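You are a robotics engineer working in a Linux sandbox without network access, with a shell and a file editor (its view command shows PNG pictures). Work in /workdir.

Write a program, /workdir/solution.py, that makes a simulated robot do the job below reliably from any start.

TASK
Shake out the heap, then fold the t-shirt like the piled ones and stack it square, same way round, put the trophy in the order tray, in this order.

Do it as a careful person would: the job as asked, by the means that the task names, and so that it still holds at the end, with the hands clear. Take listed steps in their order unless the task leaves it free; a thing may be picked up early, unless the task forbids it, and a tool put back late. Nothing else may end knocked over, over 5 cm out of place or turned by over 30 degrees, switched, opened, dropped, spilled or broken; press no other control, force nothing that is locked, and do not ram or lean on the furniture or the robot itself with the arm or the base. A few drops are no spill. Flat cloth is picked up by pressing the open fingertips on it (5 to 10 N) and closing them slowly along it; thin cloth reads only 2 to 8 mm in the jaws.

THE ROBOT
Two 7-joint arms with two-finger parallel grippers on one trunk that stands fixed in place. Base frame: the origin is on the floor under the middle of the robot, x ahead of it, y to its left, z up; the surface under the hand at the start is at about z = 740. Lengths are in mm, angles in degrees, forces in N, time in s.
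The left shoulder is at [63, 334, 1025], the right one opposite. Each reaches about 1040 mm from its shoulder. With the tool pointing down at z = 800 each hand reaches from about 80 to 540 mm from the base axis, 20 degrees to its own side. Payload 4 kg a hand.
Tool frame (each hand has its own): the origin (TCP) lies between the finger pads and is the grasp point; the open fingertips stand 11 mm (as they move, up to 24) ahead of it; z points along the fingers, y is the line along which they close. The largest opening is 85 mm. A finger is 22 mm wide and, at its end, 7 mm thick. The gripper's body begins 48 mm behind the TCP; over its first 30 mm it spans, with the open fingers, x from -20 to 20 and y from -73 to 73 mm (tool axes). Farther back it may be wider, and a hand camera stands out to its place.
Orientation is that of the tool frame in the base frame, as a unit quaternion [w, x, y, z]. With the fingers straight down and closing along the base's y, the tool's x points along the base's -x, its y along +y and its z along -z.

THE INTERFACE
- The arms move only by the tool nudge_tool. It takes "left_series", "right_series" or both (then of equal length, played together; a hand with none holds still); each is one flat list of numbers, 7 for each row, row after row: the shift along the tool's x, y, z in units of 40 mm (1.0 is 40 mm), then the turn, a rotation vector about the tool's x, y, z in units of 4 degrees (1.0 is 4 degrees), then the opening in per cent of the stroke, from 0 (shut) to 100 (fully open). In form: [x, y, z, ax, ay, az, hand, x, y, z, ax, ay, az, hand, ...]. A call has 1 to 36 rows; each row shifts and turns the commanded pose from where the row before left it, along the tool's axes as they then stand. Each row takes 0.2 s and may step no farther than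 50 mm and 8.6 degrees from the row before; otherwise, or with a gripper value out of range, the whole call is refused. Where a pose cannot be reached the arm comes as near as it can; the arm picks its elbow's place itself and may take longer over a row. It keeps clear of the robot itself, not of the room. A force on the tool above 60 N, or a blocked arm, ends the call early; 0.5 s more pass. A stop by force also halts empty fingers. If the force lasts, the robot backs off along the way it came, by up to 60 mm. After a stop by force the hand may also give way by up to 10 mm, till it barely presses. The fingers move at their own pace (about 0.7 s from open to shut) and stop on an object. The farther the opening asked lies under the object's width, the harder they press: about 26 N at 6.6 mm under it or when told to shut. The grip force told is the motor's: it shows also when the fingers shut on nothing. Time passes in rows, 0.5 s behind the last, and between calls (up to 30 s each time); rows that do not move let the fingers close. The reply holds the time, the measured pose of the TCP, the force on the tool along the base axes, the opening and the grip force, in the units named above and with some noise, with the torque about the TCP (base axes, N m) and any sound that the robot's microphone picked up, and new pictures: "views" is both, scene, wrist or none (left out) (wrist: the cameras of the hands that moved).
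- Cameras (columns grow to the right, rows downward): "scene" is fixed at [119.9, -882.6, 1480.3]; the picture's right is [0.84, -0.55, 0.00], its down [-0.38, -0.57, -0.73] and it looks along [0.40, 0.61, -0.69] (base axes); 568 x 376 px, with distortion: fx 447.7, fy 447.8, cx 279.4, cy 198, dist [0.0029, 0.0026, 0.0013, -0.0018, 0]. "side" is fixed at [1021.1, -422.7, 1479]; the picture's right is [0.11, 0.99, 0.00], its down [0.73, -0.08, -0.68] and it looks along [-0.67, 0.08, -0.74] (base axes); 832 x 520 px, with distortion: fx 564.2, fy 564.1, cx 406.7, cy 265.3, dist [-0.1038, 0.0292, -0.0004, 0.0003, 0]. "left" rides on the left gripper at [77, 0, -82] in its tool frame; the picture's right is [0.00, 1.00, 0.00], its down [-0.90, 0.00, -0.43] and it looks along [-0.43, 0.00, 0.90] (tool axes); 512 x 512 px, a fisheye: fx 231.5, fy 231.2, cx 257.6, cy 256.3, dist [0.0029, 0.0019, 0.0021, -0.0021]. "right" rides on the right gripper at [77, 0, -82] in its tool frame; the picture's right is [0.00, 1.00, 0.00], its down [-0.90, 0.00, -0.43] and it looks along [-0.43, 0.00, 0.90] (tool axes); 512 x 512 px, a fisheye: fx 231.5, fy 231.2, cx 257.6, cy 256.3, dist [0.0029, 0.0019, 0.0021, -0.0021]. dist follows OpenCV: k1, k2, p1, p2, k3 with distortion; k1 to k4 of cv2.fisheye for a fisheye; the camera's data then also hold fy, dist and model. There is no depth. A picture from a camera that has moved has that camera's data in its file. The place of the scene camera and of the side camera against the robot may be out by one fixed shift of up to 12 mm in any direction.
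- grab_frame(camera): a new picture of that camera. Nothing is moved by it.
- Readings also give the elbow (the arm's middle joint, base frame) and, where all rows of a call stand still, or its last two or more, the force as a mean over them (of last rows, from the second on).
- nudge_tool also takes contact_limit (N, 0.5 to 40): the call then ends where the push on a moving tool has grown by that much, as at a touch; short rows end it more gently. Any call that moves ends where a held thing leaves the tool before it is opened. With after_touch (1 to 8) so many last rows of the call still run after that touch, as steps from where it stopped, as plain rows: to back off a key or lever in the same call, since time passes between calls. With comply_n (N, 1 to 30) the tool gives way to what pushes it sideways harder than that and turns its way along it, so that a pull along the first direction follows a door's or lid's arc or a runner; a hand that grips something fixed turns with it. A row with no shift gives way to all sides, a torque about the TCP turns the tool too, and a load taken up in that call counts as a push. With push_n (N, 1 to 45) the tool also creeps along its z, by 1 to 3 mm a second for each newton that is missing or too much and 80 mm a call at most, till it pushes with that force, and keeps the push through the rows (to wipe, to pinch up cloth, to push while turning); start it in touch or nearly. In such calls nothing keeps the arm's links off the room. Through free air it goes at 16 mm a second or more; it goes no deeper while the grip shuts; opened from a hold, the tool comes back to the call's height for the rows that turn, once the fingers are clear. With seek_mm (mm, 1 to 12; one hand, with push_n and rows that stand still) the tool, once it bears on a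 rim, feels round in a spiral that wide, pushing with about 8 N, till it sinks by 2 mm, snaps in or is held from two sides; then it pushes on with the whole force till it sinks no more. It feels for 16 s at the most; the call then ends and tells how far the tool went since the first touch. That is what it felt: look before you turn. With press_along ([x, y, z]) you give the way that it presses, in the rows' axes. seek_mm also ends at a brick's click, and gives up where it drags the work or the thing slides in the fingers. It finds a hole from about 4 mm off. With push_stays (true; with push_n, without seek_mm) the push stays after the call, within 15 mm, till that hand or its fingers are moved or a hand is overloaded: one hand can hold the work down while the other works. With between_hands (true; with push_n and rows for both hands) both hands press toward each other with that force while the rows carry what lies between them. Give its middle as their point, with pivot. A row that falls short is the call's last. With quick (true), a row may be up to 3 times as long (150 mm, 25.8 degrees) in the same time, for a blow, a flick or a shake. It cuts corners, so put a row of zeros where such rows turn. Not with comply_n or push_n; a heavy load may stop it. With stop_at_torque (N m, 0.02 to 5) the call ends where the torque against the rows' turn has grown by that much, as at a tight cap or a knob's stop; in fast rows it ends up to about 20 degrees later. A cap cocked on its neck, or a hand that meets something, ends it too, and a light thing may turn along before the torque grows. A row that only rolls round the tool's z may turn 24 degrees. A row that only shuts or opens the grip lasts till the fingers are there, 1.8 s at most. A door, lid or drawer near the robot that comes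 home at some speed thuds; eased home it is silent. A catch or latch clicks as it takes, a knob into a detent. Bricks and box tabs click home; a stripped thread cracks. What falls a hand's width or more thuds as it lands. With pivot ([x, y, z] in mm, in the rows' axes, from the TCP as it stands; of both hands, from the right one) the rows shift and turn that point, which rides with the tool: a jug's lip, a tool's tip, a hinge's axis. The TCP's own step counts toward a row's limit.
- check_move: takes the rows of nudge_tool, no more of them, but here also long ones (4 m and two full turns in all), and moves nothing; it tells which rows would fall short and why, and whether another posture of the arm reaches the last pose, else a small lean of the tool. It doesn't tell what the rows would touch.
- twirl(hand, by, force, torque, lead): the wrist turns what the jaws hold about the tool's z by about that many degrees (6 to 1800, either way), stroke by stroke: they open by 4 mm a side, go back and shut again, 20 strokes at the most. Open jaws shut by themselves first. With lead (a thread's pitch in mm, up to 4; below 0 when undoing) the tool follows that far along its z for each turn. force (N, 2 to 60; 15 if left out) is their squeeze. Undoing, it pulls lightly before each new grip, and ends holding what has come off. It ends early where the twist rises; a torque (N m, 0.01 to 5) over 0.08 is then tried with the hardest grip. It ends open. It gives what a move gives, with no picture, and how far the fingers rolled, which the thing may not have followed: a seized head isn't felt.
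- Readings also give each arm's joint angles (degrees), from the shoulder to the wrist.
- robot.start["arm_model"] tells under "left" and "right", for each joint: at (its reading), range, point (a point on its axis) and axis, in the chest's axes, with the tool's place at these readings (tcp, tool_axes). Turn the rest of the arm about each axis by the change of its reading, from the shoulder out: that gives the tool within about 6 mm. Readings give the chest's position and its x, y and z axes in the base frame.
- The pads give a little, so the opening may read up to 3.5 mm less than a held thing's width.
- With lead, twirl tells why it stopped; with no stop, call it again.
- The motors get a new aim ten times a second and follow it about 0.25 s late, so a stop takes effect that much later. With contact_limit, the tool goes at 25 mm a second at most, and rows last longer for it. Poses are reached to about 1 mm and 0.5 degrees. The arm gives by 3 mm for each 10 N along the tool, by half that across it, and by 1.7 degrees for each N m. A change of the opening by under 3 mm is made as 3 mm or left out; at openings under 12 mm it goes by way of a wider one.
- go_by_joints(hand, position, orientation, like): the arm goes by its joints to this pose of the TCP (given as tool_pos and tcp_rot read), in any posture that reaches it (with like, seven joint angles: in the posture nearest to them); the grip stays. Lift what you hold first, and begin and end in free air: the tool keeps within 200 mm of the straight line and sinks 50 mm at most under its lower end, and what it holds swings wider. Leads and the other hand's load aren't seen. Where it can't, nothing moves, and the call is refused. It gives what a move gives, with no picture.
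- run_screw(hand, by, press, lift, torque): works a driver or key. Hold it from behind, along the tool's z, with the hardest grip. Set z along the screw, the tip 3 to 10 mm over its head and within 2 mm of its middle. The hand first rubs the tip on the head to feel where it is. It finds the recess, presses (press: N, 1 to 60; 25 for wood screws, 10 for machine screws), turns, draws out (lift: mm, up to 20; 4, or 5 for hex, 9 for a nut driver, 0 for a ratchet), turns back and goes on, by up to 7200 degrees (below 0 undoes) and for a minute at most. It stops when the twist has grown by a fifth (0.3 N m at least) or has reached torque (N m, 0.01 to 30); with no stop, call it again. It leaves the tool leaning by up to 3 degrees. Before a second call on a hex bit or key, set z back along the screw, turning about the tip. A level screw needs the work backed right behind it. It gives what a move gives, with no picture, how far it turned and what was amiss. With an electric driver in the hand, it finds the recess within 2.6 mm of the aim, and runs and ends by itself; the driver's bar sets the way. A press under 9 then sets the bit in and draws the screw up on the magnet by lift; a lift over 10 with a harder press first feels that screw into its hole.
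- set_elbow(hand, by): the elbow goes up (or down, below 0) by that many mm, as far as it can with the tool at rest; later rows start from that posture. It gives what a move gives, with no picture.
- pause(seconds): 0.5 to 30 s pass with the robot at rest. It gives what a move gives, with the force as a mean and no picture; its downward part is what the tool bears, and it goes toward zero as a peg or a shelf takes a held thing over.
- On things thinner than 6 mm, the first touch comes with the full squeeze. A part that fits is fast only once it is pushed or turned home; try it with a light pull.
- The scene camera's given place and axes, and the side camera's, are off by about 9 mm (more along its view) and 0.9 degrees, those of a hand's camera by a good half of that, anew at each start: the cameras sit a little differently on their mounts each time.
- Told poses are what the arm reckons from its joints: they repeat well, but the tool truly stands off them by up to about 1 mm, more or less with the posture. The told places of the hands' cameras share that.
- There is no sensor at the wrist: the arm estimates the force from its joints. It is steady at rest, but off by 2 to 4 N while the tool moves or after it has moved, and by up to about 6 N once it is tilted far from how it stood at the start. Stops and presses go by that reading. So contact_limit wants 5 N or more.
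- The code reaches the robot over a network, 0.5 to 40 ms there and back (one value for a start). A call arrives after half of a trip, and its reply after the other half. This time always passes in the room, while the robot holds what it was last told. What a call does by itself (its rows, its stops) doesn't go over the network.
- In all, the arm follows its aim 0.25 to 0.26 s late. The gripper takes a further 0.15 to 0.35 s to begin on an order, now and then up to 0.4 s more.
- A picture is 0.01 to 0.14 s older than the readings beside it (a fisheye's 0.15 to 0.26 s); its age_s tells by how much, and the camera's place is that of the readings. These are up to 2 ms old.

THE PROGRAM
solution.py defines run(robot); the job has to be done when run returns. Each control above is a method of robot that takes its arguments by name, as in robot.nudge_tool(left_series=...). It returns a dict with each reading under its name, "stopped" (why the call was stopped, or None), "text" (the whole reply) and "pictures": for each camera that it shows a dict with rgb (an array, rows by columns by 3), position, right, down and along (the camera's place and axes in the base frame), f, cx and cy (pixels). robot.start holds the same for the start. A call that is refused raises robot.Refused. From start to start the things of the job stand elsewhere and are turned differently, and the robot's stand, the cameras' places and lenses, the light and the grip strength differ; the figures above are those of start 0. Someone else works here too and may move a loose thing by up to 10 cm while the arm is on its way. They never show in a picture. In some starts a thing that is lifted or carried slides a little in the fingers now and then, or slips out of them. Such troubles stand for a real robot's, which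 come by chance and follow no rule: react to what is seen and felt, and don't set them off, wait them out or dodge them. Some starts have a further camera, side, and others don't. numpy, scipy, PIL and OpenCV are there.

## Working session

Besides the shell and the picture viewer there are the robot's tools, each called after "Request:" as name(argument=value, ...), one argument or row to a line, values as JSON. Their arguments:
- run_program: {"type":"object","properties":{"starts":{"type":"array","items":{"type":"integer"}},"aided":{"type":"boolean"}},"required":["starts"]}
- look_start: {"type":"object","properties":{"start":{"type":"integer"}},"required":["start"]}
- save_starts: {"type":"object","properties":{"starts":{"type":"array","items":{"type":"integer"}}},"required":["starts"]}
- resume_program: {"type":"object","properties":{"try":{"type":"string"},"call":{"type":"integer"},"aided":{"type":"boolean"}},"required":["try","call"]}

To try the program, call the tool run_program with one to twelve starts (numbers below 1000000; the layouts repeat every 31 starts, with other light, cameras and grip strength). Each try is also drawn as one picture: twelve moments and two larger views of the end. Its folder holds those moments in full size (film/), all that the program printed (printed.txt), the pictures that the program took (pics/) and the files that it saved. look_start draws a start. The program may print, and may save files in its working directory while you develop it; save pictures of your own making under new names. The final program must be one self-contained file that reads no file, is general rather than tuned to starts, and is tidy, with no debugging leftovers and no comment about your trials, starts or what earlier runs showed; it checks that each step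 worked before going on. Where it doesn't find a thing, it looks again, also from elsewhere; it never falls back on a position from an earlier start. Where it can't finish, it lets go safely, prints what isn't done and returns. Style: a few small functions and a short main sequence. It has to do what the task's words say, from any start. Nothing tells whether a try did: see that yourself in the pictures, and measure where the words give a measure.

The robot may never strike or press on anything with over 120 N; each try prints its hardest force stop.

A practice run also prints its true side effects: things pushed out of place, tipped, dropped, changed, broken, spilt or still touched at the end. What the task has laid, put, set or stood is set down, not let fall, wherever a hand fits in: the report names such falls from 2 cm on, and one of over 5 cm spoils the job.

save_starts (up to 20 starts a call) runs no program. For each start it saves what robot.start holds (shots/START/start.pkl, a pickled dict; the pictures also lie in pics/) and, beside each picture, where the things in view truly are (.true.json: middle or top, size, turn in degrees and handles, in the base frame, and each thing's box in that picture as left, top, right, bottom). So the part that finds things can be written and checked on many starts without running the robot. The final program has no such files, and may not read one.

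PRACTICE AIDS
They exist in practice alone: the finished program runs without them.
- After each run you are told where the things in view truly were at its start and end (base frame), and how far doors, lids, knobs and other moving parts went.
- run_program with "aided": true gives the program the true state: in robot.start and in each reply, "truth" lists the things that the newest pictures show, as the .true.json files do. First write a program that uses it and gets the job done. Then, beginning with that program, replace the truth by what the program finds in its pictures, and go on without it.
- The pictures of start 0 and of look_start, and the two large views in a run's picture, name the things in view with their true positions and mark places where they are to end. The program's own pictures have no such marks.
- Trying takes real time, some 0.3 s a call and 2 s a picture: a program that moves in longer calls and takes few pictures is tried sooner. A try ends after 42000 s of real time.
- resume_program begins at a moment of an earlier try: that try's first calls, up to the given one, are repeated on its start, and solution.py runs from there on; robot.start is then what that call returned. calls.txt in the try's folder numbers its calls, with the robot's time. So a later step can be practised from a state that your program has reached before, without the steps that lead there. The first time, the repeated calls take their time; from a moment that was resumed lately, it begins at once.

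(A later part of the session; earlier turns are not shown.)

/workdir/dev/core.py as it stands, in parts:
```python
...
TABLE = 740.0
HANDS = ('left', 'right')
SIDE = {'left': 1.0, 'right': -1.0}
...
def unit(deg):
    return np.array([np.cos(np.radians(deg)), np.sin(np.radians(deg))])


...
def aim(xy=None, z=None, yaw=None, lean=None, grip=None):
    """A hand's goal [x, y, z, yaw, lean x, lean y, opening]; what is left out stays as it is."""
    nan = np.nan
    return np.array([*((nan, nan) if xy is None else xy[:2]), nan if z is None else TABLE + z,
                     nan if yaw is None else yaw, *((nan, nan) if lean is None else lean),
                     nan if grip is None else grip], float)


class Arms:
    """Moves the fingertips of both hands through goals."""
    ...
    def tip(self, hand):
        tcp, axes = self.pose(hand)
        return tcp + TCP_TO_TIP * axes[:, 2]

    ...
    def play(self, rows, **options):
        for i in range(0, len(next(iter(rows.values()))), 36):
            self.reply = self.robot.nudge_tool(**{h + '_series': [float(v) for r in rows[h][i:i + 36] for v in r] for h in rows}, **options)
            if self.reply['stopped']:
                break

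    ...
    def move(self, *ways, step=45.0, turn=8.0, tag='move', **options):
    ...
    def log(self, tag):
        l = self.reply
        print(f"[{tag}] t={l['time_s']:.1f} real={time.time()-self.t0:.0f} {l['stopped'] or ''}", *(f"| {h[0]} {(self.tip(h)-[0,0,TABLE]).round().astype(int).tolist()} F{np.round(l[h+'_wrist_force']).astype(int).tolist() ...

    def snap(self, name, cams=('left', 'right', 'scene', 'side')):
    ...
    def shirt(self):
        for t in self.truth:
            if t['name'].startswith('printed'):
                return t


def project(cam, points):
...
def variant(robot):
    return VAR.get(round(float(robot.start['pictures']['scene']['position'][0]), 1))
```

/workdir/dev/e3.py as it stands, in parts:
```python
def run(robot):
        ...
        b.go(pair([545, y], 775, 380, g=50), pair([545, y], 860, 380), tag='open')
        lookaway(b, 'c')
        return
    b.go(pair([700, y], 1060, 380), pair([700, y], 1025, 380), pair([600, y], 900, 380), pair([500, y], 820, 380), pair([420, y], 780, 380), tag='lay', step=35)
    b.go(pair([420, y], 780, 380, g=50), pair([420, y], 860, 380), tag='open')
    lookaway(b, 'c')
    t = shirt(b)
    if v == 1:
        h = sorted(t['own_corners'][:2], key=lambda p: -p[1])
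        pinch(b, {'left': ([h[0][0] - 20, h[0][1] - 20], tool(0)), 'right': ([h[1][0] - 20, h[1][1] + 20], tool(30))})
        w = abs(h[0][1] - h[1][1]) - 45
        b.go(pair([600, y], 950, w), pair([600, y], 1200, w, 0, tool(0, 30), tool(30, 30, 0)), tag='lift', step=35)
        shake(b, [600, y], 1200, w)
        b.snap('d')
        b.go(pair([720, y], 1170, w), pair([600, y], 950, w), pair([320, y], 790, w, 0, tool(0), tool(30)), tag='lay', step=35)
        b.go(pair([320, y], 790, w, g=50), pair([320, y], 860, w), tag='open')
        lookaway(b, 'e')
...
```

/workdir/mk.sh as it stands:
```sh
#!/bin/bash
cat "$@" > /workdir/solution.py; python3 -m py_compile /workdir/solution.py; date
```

Request:
run_program(
  starts=[1],
)

```text
start 1: the program ran to its end; ended at 76 s after 40 calls; force stops 0; side effects: none; picture: runs/007_start1/film.png
truly, at the start (base frame, mm): printed yellow t-shirt middle [679.0, 358.0, 772.0], its own corners (two of the hem, then the upper outer ends) [[689.0, 280.0, 741.0], [675.0, 351.0, 741.0], [773.0, 415.0, 741.0], [606.0, 298.0, 741.0]], the middle of its top edge [695.0, 444.0, 745.0], 20% lying open; trophy middle [411.0, -558.0, 785.0], turned 170.0 degrees; order tray top [572.0, -599.0, 744.0], turned -90.0 degrees; folded yellow t-shirt middle [446.0, 103.0, 777.0], turned -76.0 degrees; folded yellow t-shirt middle [459.0, 105.0, 756.0], turned -78.0 degrees; shirt board middle [453.0, 102.0, 743.0], turned -77.0 degrees; order tray middle [572.0, -599.0, 755.0], turned -90.0 degrees
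truly, at the end (base frame, mm): printed yellow t-shirt middle [679.0, 358.0, 772.0], its own corners (two of the hem, then the upper outer ends) [[689.0, 280.0, 741.0], [675.0, 351.0, 741.0], [773.0, 415.0, 741.0], [606.0, 298.0, 741.0]], the middle of its top edge [695.0, 444.0, 745.0], 20% lying open; trophy middle [411.0, -558.0, 785.0], turned 170.0 degrees; order tray top [572.0, -599.0, 744.0], turned -90.0 degrees
0,72,-36] | r [308,-128,302] F[1,2,1] w85.2 g0 J[-78,-37,-70,100,-34,94,-170]
      elbows [324.8, 146.9, 1296.1] [-1.9, -82.0, 1358.9]
[neutral] t=53.8 real=60  | l [500,60,300] F[1,0,0] w85.2 g0 J[38,29,12,65,-6,86,-117] | r [500,-321,300] F[1,2,1] w85.2 g0 J[-143,-28,-117,80,-24,87,-66]
      elbows [223.1, 207.9, 1393.0] [212.9, -195.0, 1393.0]
[high] t=56.0 real=62  | l [700,-31,460] F[0,1,-2] w85.2 g0 J[33,38,12,30,-10,79,-116] | r [700,-231,462] F[1,1,2] w85.2 g0 J[-159,-38,-125,30,-42,98,-85]
      elbows [281.0, 194.9, 1356.2] [300.0, -221.9, 1352.9]
[near] t=59.4 real=66  | l [299,-31,150] F[2,0,0] w85.2 g0 J[63,25,10,101,-5,54,-142] | r [300,-231,150] F[0,2,1] w85.2 g0 J[-102,-12,-112,129,-16,48,-89]
      elbows [145.2, 172.9, 1406.1] [67.0, -234.0, 1434.9]
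[near130] t=60.1 real=67  | l [300,-65,149] F[1,1,-1] w85.2 g0 J[65,28,9,95,-6,57,-144] | r [301,-194,150] F[-1,1,2] w85.2 g0 J[-98,-16,-113,126,-19,49,-93]
      elbows [151.0, 151.0, 1395.0] [63.0, -210.9, 1429.2]
[near130v] t=61.1 real=68  | l [300,-65,150] F[0,0,0] w85.2 g0 J[54,21,3,110,-17,38,-129] | r [300,-195,151] F[2,0,2] w85.2 g0 J[-123,-9,-123,132,-32,48,-68]
      elbows [153.0, 208.9, 1417.0] [85.1, -262.8, 1440.1]
[near100v] t=62.0 real=69  | l [300,-80,150] F[0,1,0] w85.2 g0 J[56,23,4,107,-17,39,-131] | r [300,-179,149] F[2,0,0] w85.2 g0 J[-120,-10,-124,132,-33,47,-71]
      elbows [156.1, 199.0, 1413.1] [84.9, -257.3, 1439.0]
[far130v] t=64.8 real=72  | l [719,-65,149] F[0,0,0] w85.2 g0 J[24,63,4,30,-23,75,-108] | r [720,-197,151] F[3,1,2] w85.2 g0 J[-168,-60,-140,42,-53,90,-76]
      elbows [407.1, 184.9, 1213.1] [415.0, -237.8, 1232.0]
[pile] t=68.7 real=75  | l [418,403,299] F[0,0,1] w85.2 g0 J[-15,12,12,92,-16,83,-61] | r [421,274,300] F[2,1,0] w85.2 g0 J[-116,-51,-135,33,-46,92,-133]
      elbows [142.9, 358.1, 1436.0] [188.1, -27.0, 1287.0]
[pile] t=71.6 real=78  | l [648,360,152] F[1,0,-1] w85.2 g0 J[-8,51,5,53,-16,85,-51] | r [593,243,150] F[3,-1,1] w85.2 g0 J[-127,-65,-133,31,-51,77,-145]
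      elbows [382.9, 380.9, 1290.1] [277.2, -13.2, 1198.0]
[pile] t=73.5 real=80  | l [593,359,150] F[2,0,0] w85.2 g0 J[-3,34,15,87,-27,59,-86] | r [647,242,150] F[2,1,1] w85.2 g0 J[-136,-66,-141,31,-57,72,-86]
      elbows [298.0, 349.0, 1371.0] [325.0, -49.1, 1191.9]
[pile] t=75.7 real=82  | l [622,365,480] F[0,1,-1] w85.2 g0 J[-10,32,11,30,-25,109,-81] | r [619,236,480] F[0,3,3] w85.2 g0 J[-131,-43,-134,30,-56,74,-118]
      elbows [278.0, 373.9, 1381.9] [238.0, -100.0, 1329.0]
```

```bash
cd /workdir; r=$(ls -d runs/* | tail -1); echo $r; grep -v '^\(left\|right\|chest\)' $r/printed.txt | cut -c1-330
```

```text
runs/007_start1
{'left': array([ 444.4,  117.6, 1022.7,    0. ,    0. ,    0. ,  100. ]), 'right': array([ 4.80999908e+02, -3.15946000e+02,  9.96500046e+02,  3.59770817e+02,
       -2.29182125e-04, -1.14591062e-01,  1.00000000e+02])}
[neutral] t=7.4 real=7  | l [500,60,299] F[0,0,0] w85.2 g0 J[44,30,23,66,-11,87,-113] | r [501,-320,301] F[0,1,0] w85.2 g0 J[-2,18,-5,81,1,80,-92]
      elbows [214.1, 189.0, 1390.1] [190.0, -339.9, 1425.0]
[ang60] t=9.9 real=10  | l [336,-35,300] F[1,1,-1] w85.2 g0 J[94,31,72,80,-30,89,-175] | r [664,-225,300] F[1,1,0] w85.2 g0 J[6,47,-14,32,11,101,-44]
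      elbows [52.0, 105.0, 1381.0] [367.0, -304.1, 1311.1]
[ang90] t=11.2 real=11  | l [322,-85,299] F[0,0,0] w85.2 g0 J[95,60,112,73,-64,117,-175] | r [683,-154,299] F[1,0,3] w85.2 g0 J[11,48,-18,32,14,96,-28]
SHORT ['left', 'right'] {'left': array([ 310., -130., 1040.,  360.,    0.,    0.,  100.]), 'right': array([ 690., -130., 1040.,  180.,    0.,    0.,  100.])} time_s: 11.2
   FAILED ang90 left hand would fall short: row 1, 2 (row 1: joint 6, 7 at its end (1 is at the shoulder); short by 23.0 mm and 7.0 degrees; another posture of the arm reaches the last pose)
[ y+] t=12.6 real=13  | l [309,21,300] F[0,0,-1] w85.2 g0 J[100,54,116,91,-51,111,-173] | r [690,19,300] F[0,-1,1] w85.2 g0 J[24,50,-18,31,16,84,-34]
      elbows [17.0, -12.0, 1266.0] [353.2, -203.9, 1299.0]
[ y-] t=14.2 real=15  | l [310,-17,299] F[0,0,-1] w85.2 g0 J[97,60,120,86,-58,117,-175] | r [689,-23,301] F[1,0,1] w85.2 g0 J[21,49,-18,32,15,87,-31]
SHORT ['left', 'right'] {'left': array([ 310., -280., 1040.,  360.,    0.,    0.,  100.]), 'right': array([ 690., -280., 1040.,  180.,    0.,    0.,  100.])} time_s: 14.2
   FAILED  y- left hand would fall short: row 1, 2, 3, 4, 5, 6 (row 1: joint 6, 7 at its end (1 is at the shoulder); short by 42.0 mm and 0.0 degrees; no clear posture reaches the last pose from here)
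[ low] t=15.6 real=17  | l [311,-20,296] F[-1,0,0] w85.2 g0 J[97,60,119,86,-59,117,-175] | r [690,-59,279] F[1,1,1] w85.2 g0 J[17,47,-19,38,14,84,-29]
SHORT ['left', 'right'] {'left': array([ 310., -280.,  890.,  360.,    0.,    0.,  100.]), 'right': array([ 690., -280.,  890.,  180.,    0.,    0.,  100.])} time_s: 15.6
   FAILED  low left hand would fall short: row 1, 2, 3, 4, 5, 6, 7 (row 1: joint 6, 7 at its end (1 is at the shoulder); short by 38.0 mm and 0.0 degrees; no clear posture reaches the last pose from here; it does with the tool turned by [-15.0, 0.0, 0.0] degrees about the base axes)
[ low] t=17.1 real=19  | l [310,-30,150] F[1,0,-1] w85.2 g0 J[99,73,111,101,-69,106,-172] | r [690,-30,150] F[2,0,0] w85.2 g0 J[21,62,-19,31,17,86,-30]
      elbows [9.9, -71.9, 1140.9] [407.0, -202.9, 1226.0]
[ 200] t=18.1 real=20  | l [400,-30,151] F[0,0,-1] w85.2 g0 J[87,70,103,90,-70,103,-173] | r [599,-30,151] F[3,2,3] w85.2 g0 J[20,50,-20,56,16,76,-38]
      elbows [94.9, -67.0, 1161.0] [361.9, -222.9, 1297.2]
[ 200] t=19.2 real=21  | l [400,-63,151] F[0,1,0] w85.2 g0 J[84,82,118,85,-83,117,-176] | r [599,-69,149] F[1,0,1] w85.2 g0 J[16,48,-21,62,16,74,-35]
SHORT ['left', 'right'] {'left': array([ 400., -230.,  890.,  360.,    0.,    0.,  100.]), 'right': array([ 600., -230.,  890.,  180.,    0.,    0.,  100.])} time_s: 19.2
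   FAILED  200 left hand would fall short: row 1, 2, 3, 4 (row 1: joint 6, 7 at its end (1 is at the shoulder); short by 41.0 mm and 0.0 degrees; no clear posture reaches the last pose from here; it does with the tool turned by [-15.0, 0.0, 0.0] degrees about the base axes)
[ 200] t=19.9 real=22  | l [399,-63,160] F[0,0,0] w85.2 g0 J[84,80,118,84,-82,118,-175] | r [600,-77,189] F[2,-2,1] w85.2 g0 J[16,45,-21,58,15,79,-34]
SHORT ['left', 'right'] {'left': array([ 400., -130., 1200.,  360.,    0.,    0.,  100.]), 'right': array([ 600., -130., 1200.,  180.,    0.,    0.,  100.])} time_s: 19.9
   FAILED  200 left hand would fall short: row 1, 2, 3, 4, 5 (row 1: joint 6, 7 at its end (1 is at the shoulder); short by 34.0 mm and 0.0 degrees; no clear posture reaches the last pose from here)
[ back] t=20.6 real=23  | l [394,-66,168] F[0,0,0] w85.2 g0 J[85,80,118,84,-82,118,-175] | r [622,-91,216] F[0,1,0] w85.2 g0 J[15,47,-20,50,15,85,-31]
SHORT ['left', 'right'] {'left': array([ 310., -130., 1040.,  360.,    0.,    0.,  100.]), 'right': array([ 690., -130., 1040.,  180.,    0.,    0.,  100.])} time_s: 20.6
   FAILED  back left hand would fall short: row 1, 2, 3, 4 (row 1: joint 6, 7 at its end (1 is at the shoulder); short by 33.0 mm and 1.0 degrees; another posture of the arm reaches the last pose)
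[ang0] t=23.7 real=27  | l [500,60,300] F[0,1,-1] w85.2 g0 J[67,46,85,67,-48,102,-87] | r [500,-320,301] F[3,2,2] w85.2 g0 J[1,18,-1,82,0,80,-92]
      elbows [192.8, 50.9, 1310.1] [188.1, -333.0, 1426.1]
[ang-60] t=25.8 real=29  | l [664,-35,299] F[1,0,-2] w85.2 g0 J[47,54,68,33,-57,95,-45] | r [336,-225,300] F[1,-1,0] w85.2 g0 J[17,-1,-3,105,0,77,-170]
      elbows [304.2, 85.1, 1265.0] [50.9, -338.1, 1445.1]
[ang-90] t=31.2 real=36  | l [690,-130,301] F[0,0,-1] w85.2 g0 J[51,56,65,34,-58,81,-20] | r [310,-131,301] F[0,1,2] w85.2 g0 J[-77,-32,-75,100,-31,90,-175]
      elbows [285.9, 61.0, 1256.9] [-2.0, -110.0, 1377.9]
[ y+] t=32.6 real=38  | l [690,-93,299] F[0,1,0] w85.2 g0 J[49,55,65,35,-57,84,-17] | r [310,-101,299] F[2,1,2] w85.2 g0 J[-78,-37,-75,97,-35,93,-175]
SHORT ['left', 'right'] {'left': array([ 690.,   20., 1040.,  180.,    0.,    0.,  100.]), 'right': array([ 310.,   20., 1040.,    0.,    0.,    0.,  100.])} time_s: 32.6
   FAILED  y+ right hand would fall short: row 1, 2, 3 (row 1: the arm would meet the robot's body; short by 40.0 mm and 0.0 degrees; no clear posture reaches the last pose from here; it does with the tool turned by [30.0, 0.0, 0.0] degrees about the base axes)
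[ y-] t=34.9 real=40  | l [691,-279,299] F[0,0,-2] w85.2 g0 J[59,60,64,34,-65,62,-26] | r [310,-279,299] F[1,-1,0] w85.2 g0 J[-88,-31,-59,109,-26,88,-147]
      elbows [260.0, 21.0, 1229.0] [42.9, -111.2, 1384.2]
[ low] t=37.0 real=43  | l [690,-281,151] F[-1,1,0] w85.2 g0 J[58,70,61,35,-67,59,-25] | r [310,-280,151] F[0,2,2] w85.2 g0 J[-103,-33,-82,129,-38,62,-138]
      elbows [279.2, -1.0, 1164.0] [102.1, -101.1, 1374.9]
[ low] t=39.8 real=45  | l [691,-29,151] F[0,0,-1] w85.2 g0 J[44,66,63,34,-57,88,-14] | r [310,-30,150] F[1,1,1] w85.2 g0 J[-84,-67,-74,107,-63,98,-164]
      elbows [346.1, 69.9, 1192.0] [10.9, 55.9, 1185.0]
[ 200] t=44.0 real=49  | l [601,-31,149] F[1,0,-1] w85.2 g0 J[33,54,-1,46,1,80,-34] | r [400,-30,151] F[2,0,2] w85.2 g0 J[-97,-67,-79,96,-66,98,-163]
      elbows [347.1, 148.9, 1273.0] [99.8, 57.0, 1186.0]
[ 200] t=46.3 real=52  | l [599,-228,150] F[0,0,0] w85.2 g0 J[46,61,-1,34,0,69,-46] | r [400,-230,150] F[2,2,0] w85.2 g0 J[-113,-58,-78,113,-56,88,-131]
      elbows [320.9, 72.1, 1231.0] [193.1, 7.0, 1239.0]
[ 200] t=49.2 real=55  | l [599,-130,460] F[-1,1,-1] w85.2 g0 J[40,36,-1,32,1,82,-41] | r [401,-132,458] F[0,2,2] w85.2 g0 J[-108,-31,-85,59,-36,118,-175]
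      elbows [253.1, 175.0, 1364.8] [117.9, -117.1, 1383.8]
[ back] t=50.7 real=57  | l [691,-130,301] F[0,0,0] w85.2 g0 J[36,50,-1,32,0,72,-36] | r [308,-128,302] F[1,2,1] w85.2 g0 J[-78,-37,-70,100,-34,94,-170]
      elbows [324.8, 146.9, 1296.1] [-1.9, -82.0, 1358.9]
[neutral] t=53.8 real=60  | l [500,60,300] F[1,0,0] w85.2 g0 J[38,29,12,65,-6,86,-117] | r [500,-321,300] F[1,2,1] w85.2 g0 J[-143,-28,-117,80,-24,87,-66]
      elbows [223.1, 207.9, 1393.0] [212.9, -195.0, 1393.0]
[high] t=56.0 real=62  | l [700,-31,460] F[0,1,-2] w85.2 g0 J[33,38,12,30,-10,79,-116] | r [700,-231,462] F[1,1,2] w85.2 g0 J[-159,-38,-125,30,-42,98,-85]
      elbows [281.0, 194.9, 1356.2] [300.0, -221.9, 1352.9]
[near] t=59.4 real=66  | l [299,-31,150] F[2,0,0] w85.2 g0 J[63,25,10,101,-5,54,-142] | r [300,-231,150] F[0,2,1] w85.2 g0 J[-102,-12,-112,129,-16,48,-89]
      elbows [145.2, 172.9, 1406.1] [67.0, -234.0, 1434.9]
[near130] t=60.1 real=67  | l [300,-65,149] F[1,1,-1] w85.2 g0 J[65,28,9,95,-6,57,-144] | r [301,-194,150] F[-1,1,2] w85.2 g0 J[-98,-16,-113,126,-19,49,-93]
      elbows [151.0, 151.0, 1395.0] [63.0, -210.9, 1429.2]
[near130v] t=61.1 real=68  | l [300,-65,150] F[0,0,0] w85.2 g0 J[54,21,3,110,-17,38,-129] | r [300,-195,151] F[2,0,2] w85.2 g0 J[-123,-9,-123,132,-32,48,-68]
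      elbows [153.0, 208.9, 1417.0] [85.1, -262.8, 1440.1]
[near100v] t=62.0 real=69  | l [300,-80,150] F[0,1,0] w85.2 g0 J[56,23,4,107,-17,39,-131] | r [300,-179,149] F[2,0,0] w85.2 g0 J[-120,-10,-124,132,-33,47,-71]
      elbows [156.1, 199.0, 1413.1] [84.9, -257.3, 1439.0]
[far130v] t=64.8 real=72  | l [719,-65,149] F[0,0,0] w85.2 g0 J[24,63,4,30,-23,75,-108] | r [720,-197,151] F[3,1,2] w85.2 g0 J[-168,-60,-140,42,-53,90,-76]
      elbows [407.1, 184.9, 1213.1] [415.0, -237.8, 1232.0]
[pile] t=68.7 real=75  | l [418,403,299] F[0,0,1] w85.2 g0 J[-15,12,12,92,-16,83,-61] | r [421,274,300] F[2,1,0] w85.2 g0 J[-116,-51,-135,33,-46,92,-133]
      elbows [142.9, 358.1, 1436.0] [188.1, -27.0, 1287.0]
[pile] t=71.6 real=78  | l [648,360,152] F[1,0,-1] w85.2 g0 J[-8,51,5,53,-16,85,-51] | r [593,243,150] F[3,-1,1] w85.2 g0 J[-127,-65,-133,31,-51,77,-145]
      elbows [382.9, 380.9, 1290.1] [277.2, -13.2, 1198.0]
[pile] t=73.5 real=80  | l [593,359,150] F[2,0,0] w85.2 g0 J[-3,34,15,87,-27,59,-86] | r [647,242,150] F[2,1,1] w85.2 g0 J[-136,-66,-141,31,-57,72,-86]
      elbows [298.0, 349.0, 1371.0] [325.0, -49.1, 1191.9]
[pile] t=75.7 real=82  | l [622,365,480] F[0,1,-1] w85.2 g0 J[-10,32,11,30,-25,109,-81] | r [619,236,480] F[0,3,3] w85.2 g0 J[-131,-43,-134,30,-56,74,-118]
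      elbows [278.0, 373.9, 1381.9] [238.0, -100.0, 1329.0]
```

```bash
cd /workdir; cat > dev/act.py <<'E'

VIEW = (200.0, 1000.0, -800.0, 640.0)
RES = 2.0

def top_view(cam, z=4.0):
    x, y = np.meshgrid(np.arange(VIEW[0], VIEW[1], RES), np.arange(VIEW[2], VIEW[3], RES), indexing='ij')
    uv = project(cam, np.stack([x, y, np.full_like(x, TABLE + z)], -1)).astype(np.float32)
    return cv2.remap(cam['rgb'], uv[..., 0], uv[..., 1], cv2.INTER_LINEAR)

def cell(p):
    return int(round((p[0] - VIEW[0]) / RES)), int(round((p[1] - VIEW[2]) / RES))

def quick_mask(cam, seed):
    im = top_view(cam).astype(np.float32) + 1
    l = np.log(im)
    ch = np.stack([l[..., 0] - l[..., 2], l[..., 1] - l[..., 2]], -1)
    ch -= np.median(ch[40:300, 150:500].reshape(-1, 2), 0)
    m = ((np.linalg.norm(ch, axis=-1) > 0.28) & (im.max(-1) > 60)).astype(np.uint8)
    n, lab, st, cen = cv2.connectedComponentsWithStats(m)
    k = min((k for k in range(1, n) if st[k, 4] > 2000), key=lambda k: np.linalg.norm(cen[k][::-1] - cell(seed)))
    c = max(cv2.findContours((lab == k).astype(np.uint8), cv2.RETR_EXTERNAL, cv2.CHAIN_APPROX_NONE)[0], key=len)
    return cv2.drawContours(np.zeros_like(m), [c], -1, 1, -1)

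def edge(mask, p, d):
    p = np.array(p[:2], float)
    while mask[cell(p)]:
        p = p + d
    return p

def pair(c, z, w, ang=0, yaw=None, vee=0, lean=(0, 0), grip=None, **kw):
    d = unit(ang + 90)
    return {h: aim(np.array(c[:2]) + SIDE[h] * d * w / 2, z, None if yaw is None else yaw[i] + ang, np.array(lean) - SIDE[h] * d * vee, grip) for i, h in enumerate(HANDS)} | kw

def look(a, name, y, x=440, cams=('left', 'right', 'side')):
    a.move({h: aim((x, y + SIDE[h] * 115), 320, 180, (0, 0), 100) for h in HANDS}, tag='look', step=90, turn=20, quick=True)
    return a.snap(name, cams)

def pinch(a, spots, opening=40, push=7, z0=6, steps=(0,), zup=110, tag='pinch'):
    """spots: hand -> (xy, yaw[, lean])"""
    a.move({h: aim(s[0], zup, s[1], s[2] if len(s) > 2 else (0, 0), opening) for h, s in spots.items()}, tag=tag + ' over', step=90, turn=20, quick=True)
    a.move({h: aim(z=z0 + 20) for h in spots}, {h: aim(z=z0) for h in spots} | {'rows': 2}, tag=tag + ' down')
    a.play({h: [[0] * 6 + [opening]] * 3 + [[0] * 6 + [g] for g in steps] + [[0] * 7] for h in spots}, push_n=push)
    for h in spots:
        a.goal[h][2], a.goal[h][6] = a.tip(h)[2], 0.0
    a.log(tag + ' shut')

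def shake(a, amp=45, n=2):
    base = {h: a.goal[h].copy() for h in HANDS}
    at = lambda dz: {h: base[h] + [0, 0, dz, 0, 0, 0, 0] for h in HANDS} | {'step': 140}
    a.move(*[at(d) for _ in range(n) for d in (amp, amp, -amp / 2, -amp / 2)], at(0), tag='shake', turn=24, quick=True)

def release(a, hands=HANDS, opening=40, up=70):
    a.move({h: aim(grip=opening) for h in hands}, {h: a.goal[h] * [1, 1, 1, 1, 1, 1, 0] + [0, 0, up, 0, 0, 0, opening] for h in hands}, tag='release')
E
cat > dev/e5.py <<'E'

def hem_carry(a, y, mode):
    t = a.shirt()
    h = sorted(t['own_corners'][:2], key=lambda p: -p[1])
    pinch(a, {'left': ([h[0][0] - 14, h[0][1] - 22], 270, (0, -12)), 'right': ([h[1][0] - 14, h[1][1] + 22], 90)})
    w = np.linalg.norm(np.subtract(h[0], h[1])[:2]) - 48
    a.move(pair([h[0][0] - 100, y], 150, w), pair([500, y], 450, w), tag='lift')
    shake(a, n=1)
    a.snap('d', ('left', 'side'))
    if mode == 0:
        a.move(pair([720, y], 430, w), pair([700, y], 380, w), pair([560, y], 180, w), pair([400, y], 50, w), pair([300, y], 12, w), tag='lay')
    elif mode == 1:
        a.move(pair([330, y], 430, w), pair([345, y], 380, w), pair([480, y], 200, w), pair([620, y], 70, w), pair([720, y], 12, w), tag='lay')
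    else:
        a.move(pair([290, y], 430, w), pair([320, y], 380, w), pair([500, y], 180, w), pair([660, y], 50, w), pair([770, y], 12, w), tag='lay')
    release(a)
    return look(a, 'e', y)

def shoulder_carry(a, y, pics, half):
    t = a.shirt()
    m = quick_mask(pics['left'], t['centre'])
    yc = (t['own_corners'][2][1] + t['own_corners'][3][1]) / 2
    e = {h: edge(m, [t['neck'][0] - 60, yc + SIDE[h] * half], np.array([1.0, 0])) - [12, 0] for h in HANDS}
    print(e)
    pinch(a, {'left': (e['left'], 270, (0, -15)), 'right': (e['right'], 90, (0, 15))})
    w = 2 * half - 5
    a.move(pair([e['left'][0] - 40, y], 150, w, vee=15), pair([600, y], 450, w, vee=15), tag='lift')
    shake(a, n=1)
    a.snap('f', ('left', 'side', 'scene'))
    a.move(pair([770, y], 440, w, vee=15), pair([740, y], 380, w, vee=15), pair([580, y], 180, w, vee=15), pair([420, y], 50, w, vee=15), pair([305, y], 12, w, vee=15), tag='lay')
    release(a)
    look(a, 'g', y)

def run(robot):
    a = Arms(robot); v = variant(robot); print('variant', v)
    y = -200
    a.move({'left': aim((440, -60), 220, 150), 'right': aim((560, -330), 220, 145)}, step=90, turn=20, quick=True)
    pinch(a, {'left': ([447, -108], 155), 'right': ([576, -266], 145 if v % 2 else 235)}, steps=[(0,), (0,), (25, 0), (25, 0), (29, 18, 0), (29, 18, 0), (0,), (0,)][v])
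    ry = 145 if v % 2 else 235
    a.move({h: aim(z=120) for h in HANDS}, pair([520, y], 340, 380, yaw=(116, ry - 39)), tag='lift')
    shake(a, n=1)
    if v in (3, 4, 6):
        a.move(pair([340, y], 310, 380), pair([350, y], 270, 380), pair([500, y], 180, 380), pair([700, y], 135, 380), pair([700, y], 110, 380), pair([650, y], 55, 380), pair([590, y], 14, 380), tag='lay')
        release(a)
        pics = look(a, 'c', y)
        shoulder_carry(a, y, pics, {3: 75, 4: 130, 6: 100}[v])
        return
    a.move(pair([720, y], 310, 380), pair([700, y], 260, 380), pair([590, y], 130, 380), pair([480, y], 45, 380), pair([400, y], 14, 380), tag='lay')
    release(a)
    pics = look(a, 'c', y)
    if v in (5, 7):
        n = a.shirt()['neck']
        pinch(a, {'right': ([n[0] - 5, n[1] - 70], 90)}, push=3 if v == 5 else 6, z0=14, opening=30)
        a.snap('d', ('right',))
        a.move({'right': aim([n[0] - 50, n[1] - 70], 80)}, {'right': aim([n[0] - 150, n[1] - 70], 80)}, {'right': aim([n[0] - 240, n[1] - 70], 15)}, tag='pull')
        release(a, ['right'])
        look(a, 'e', y)
        return
    pics = hem_carry(a, y, v)
    if v == 0:
        shoulder_carry(a, y, pics, 110)
E
./mk.sh dev/core.py dev/act.py dev/e5.py
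```

```text
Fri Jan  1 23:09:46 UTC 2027
```

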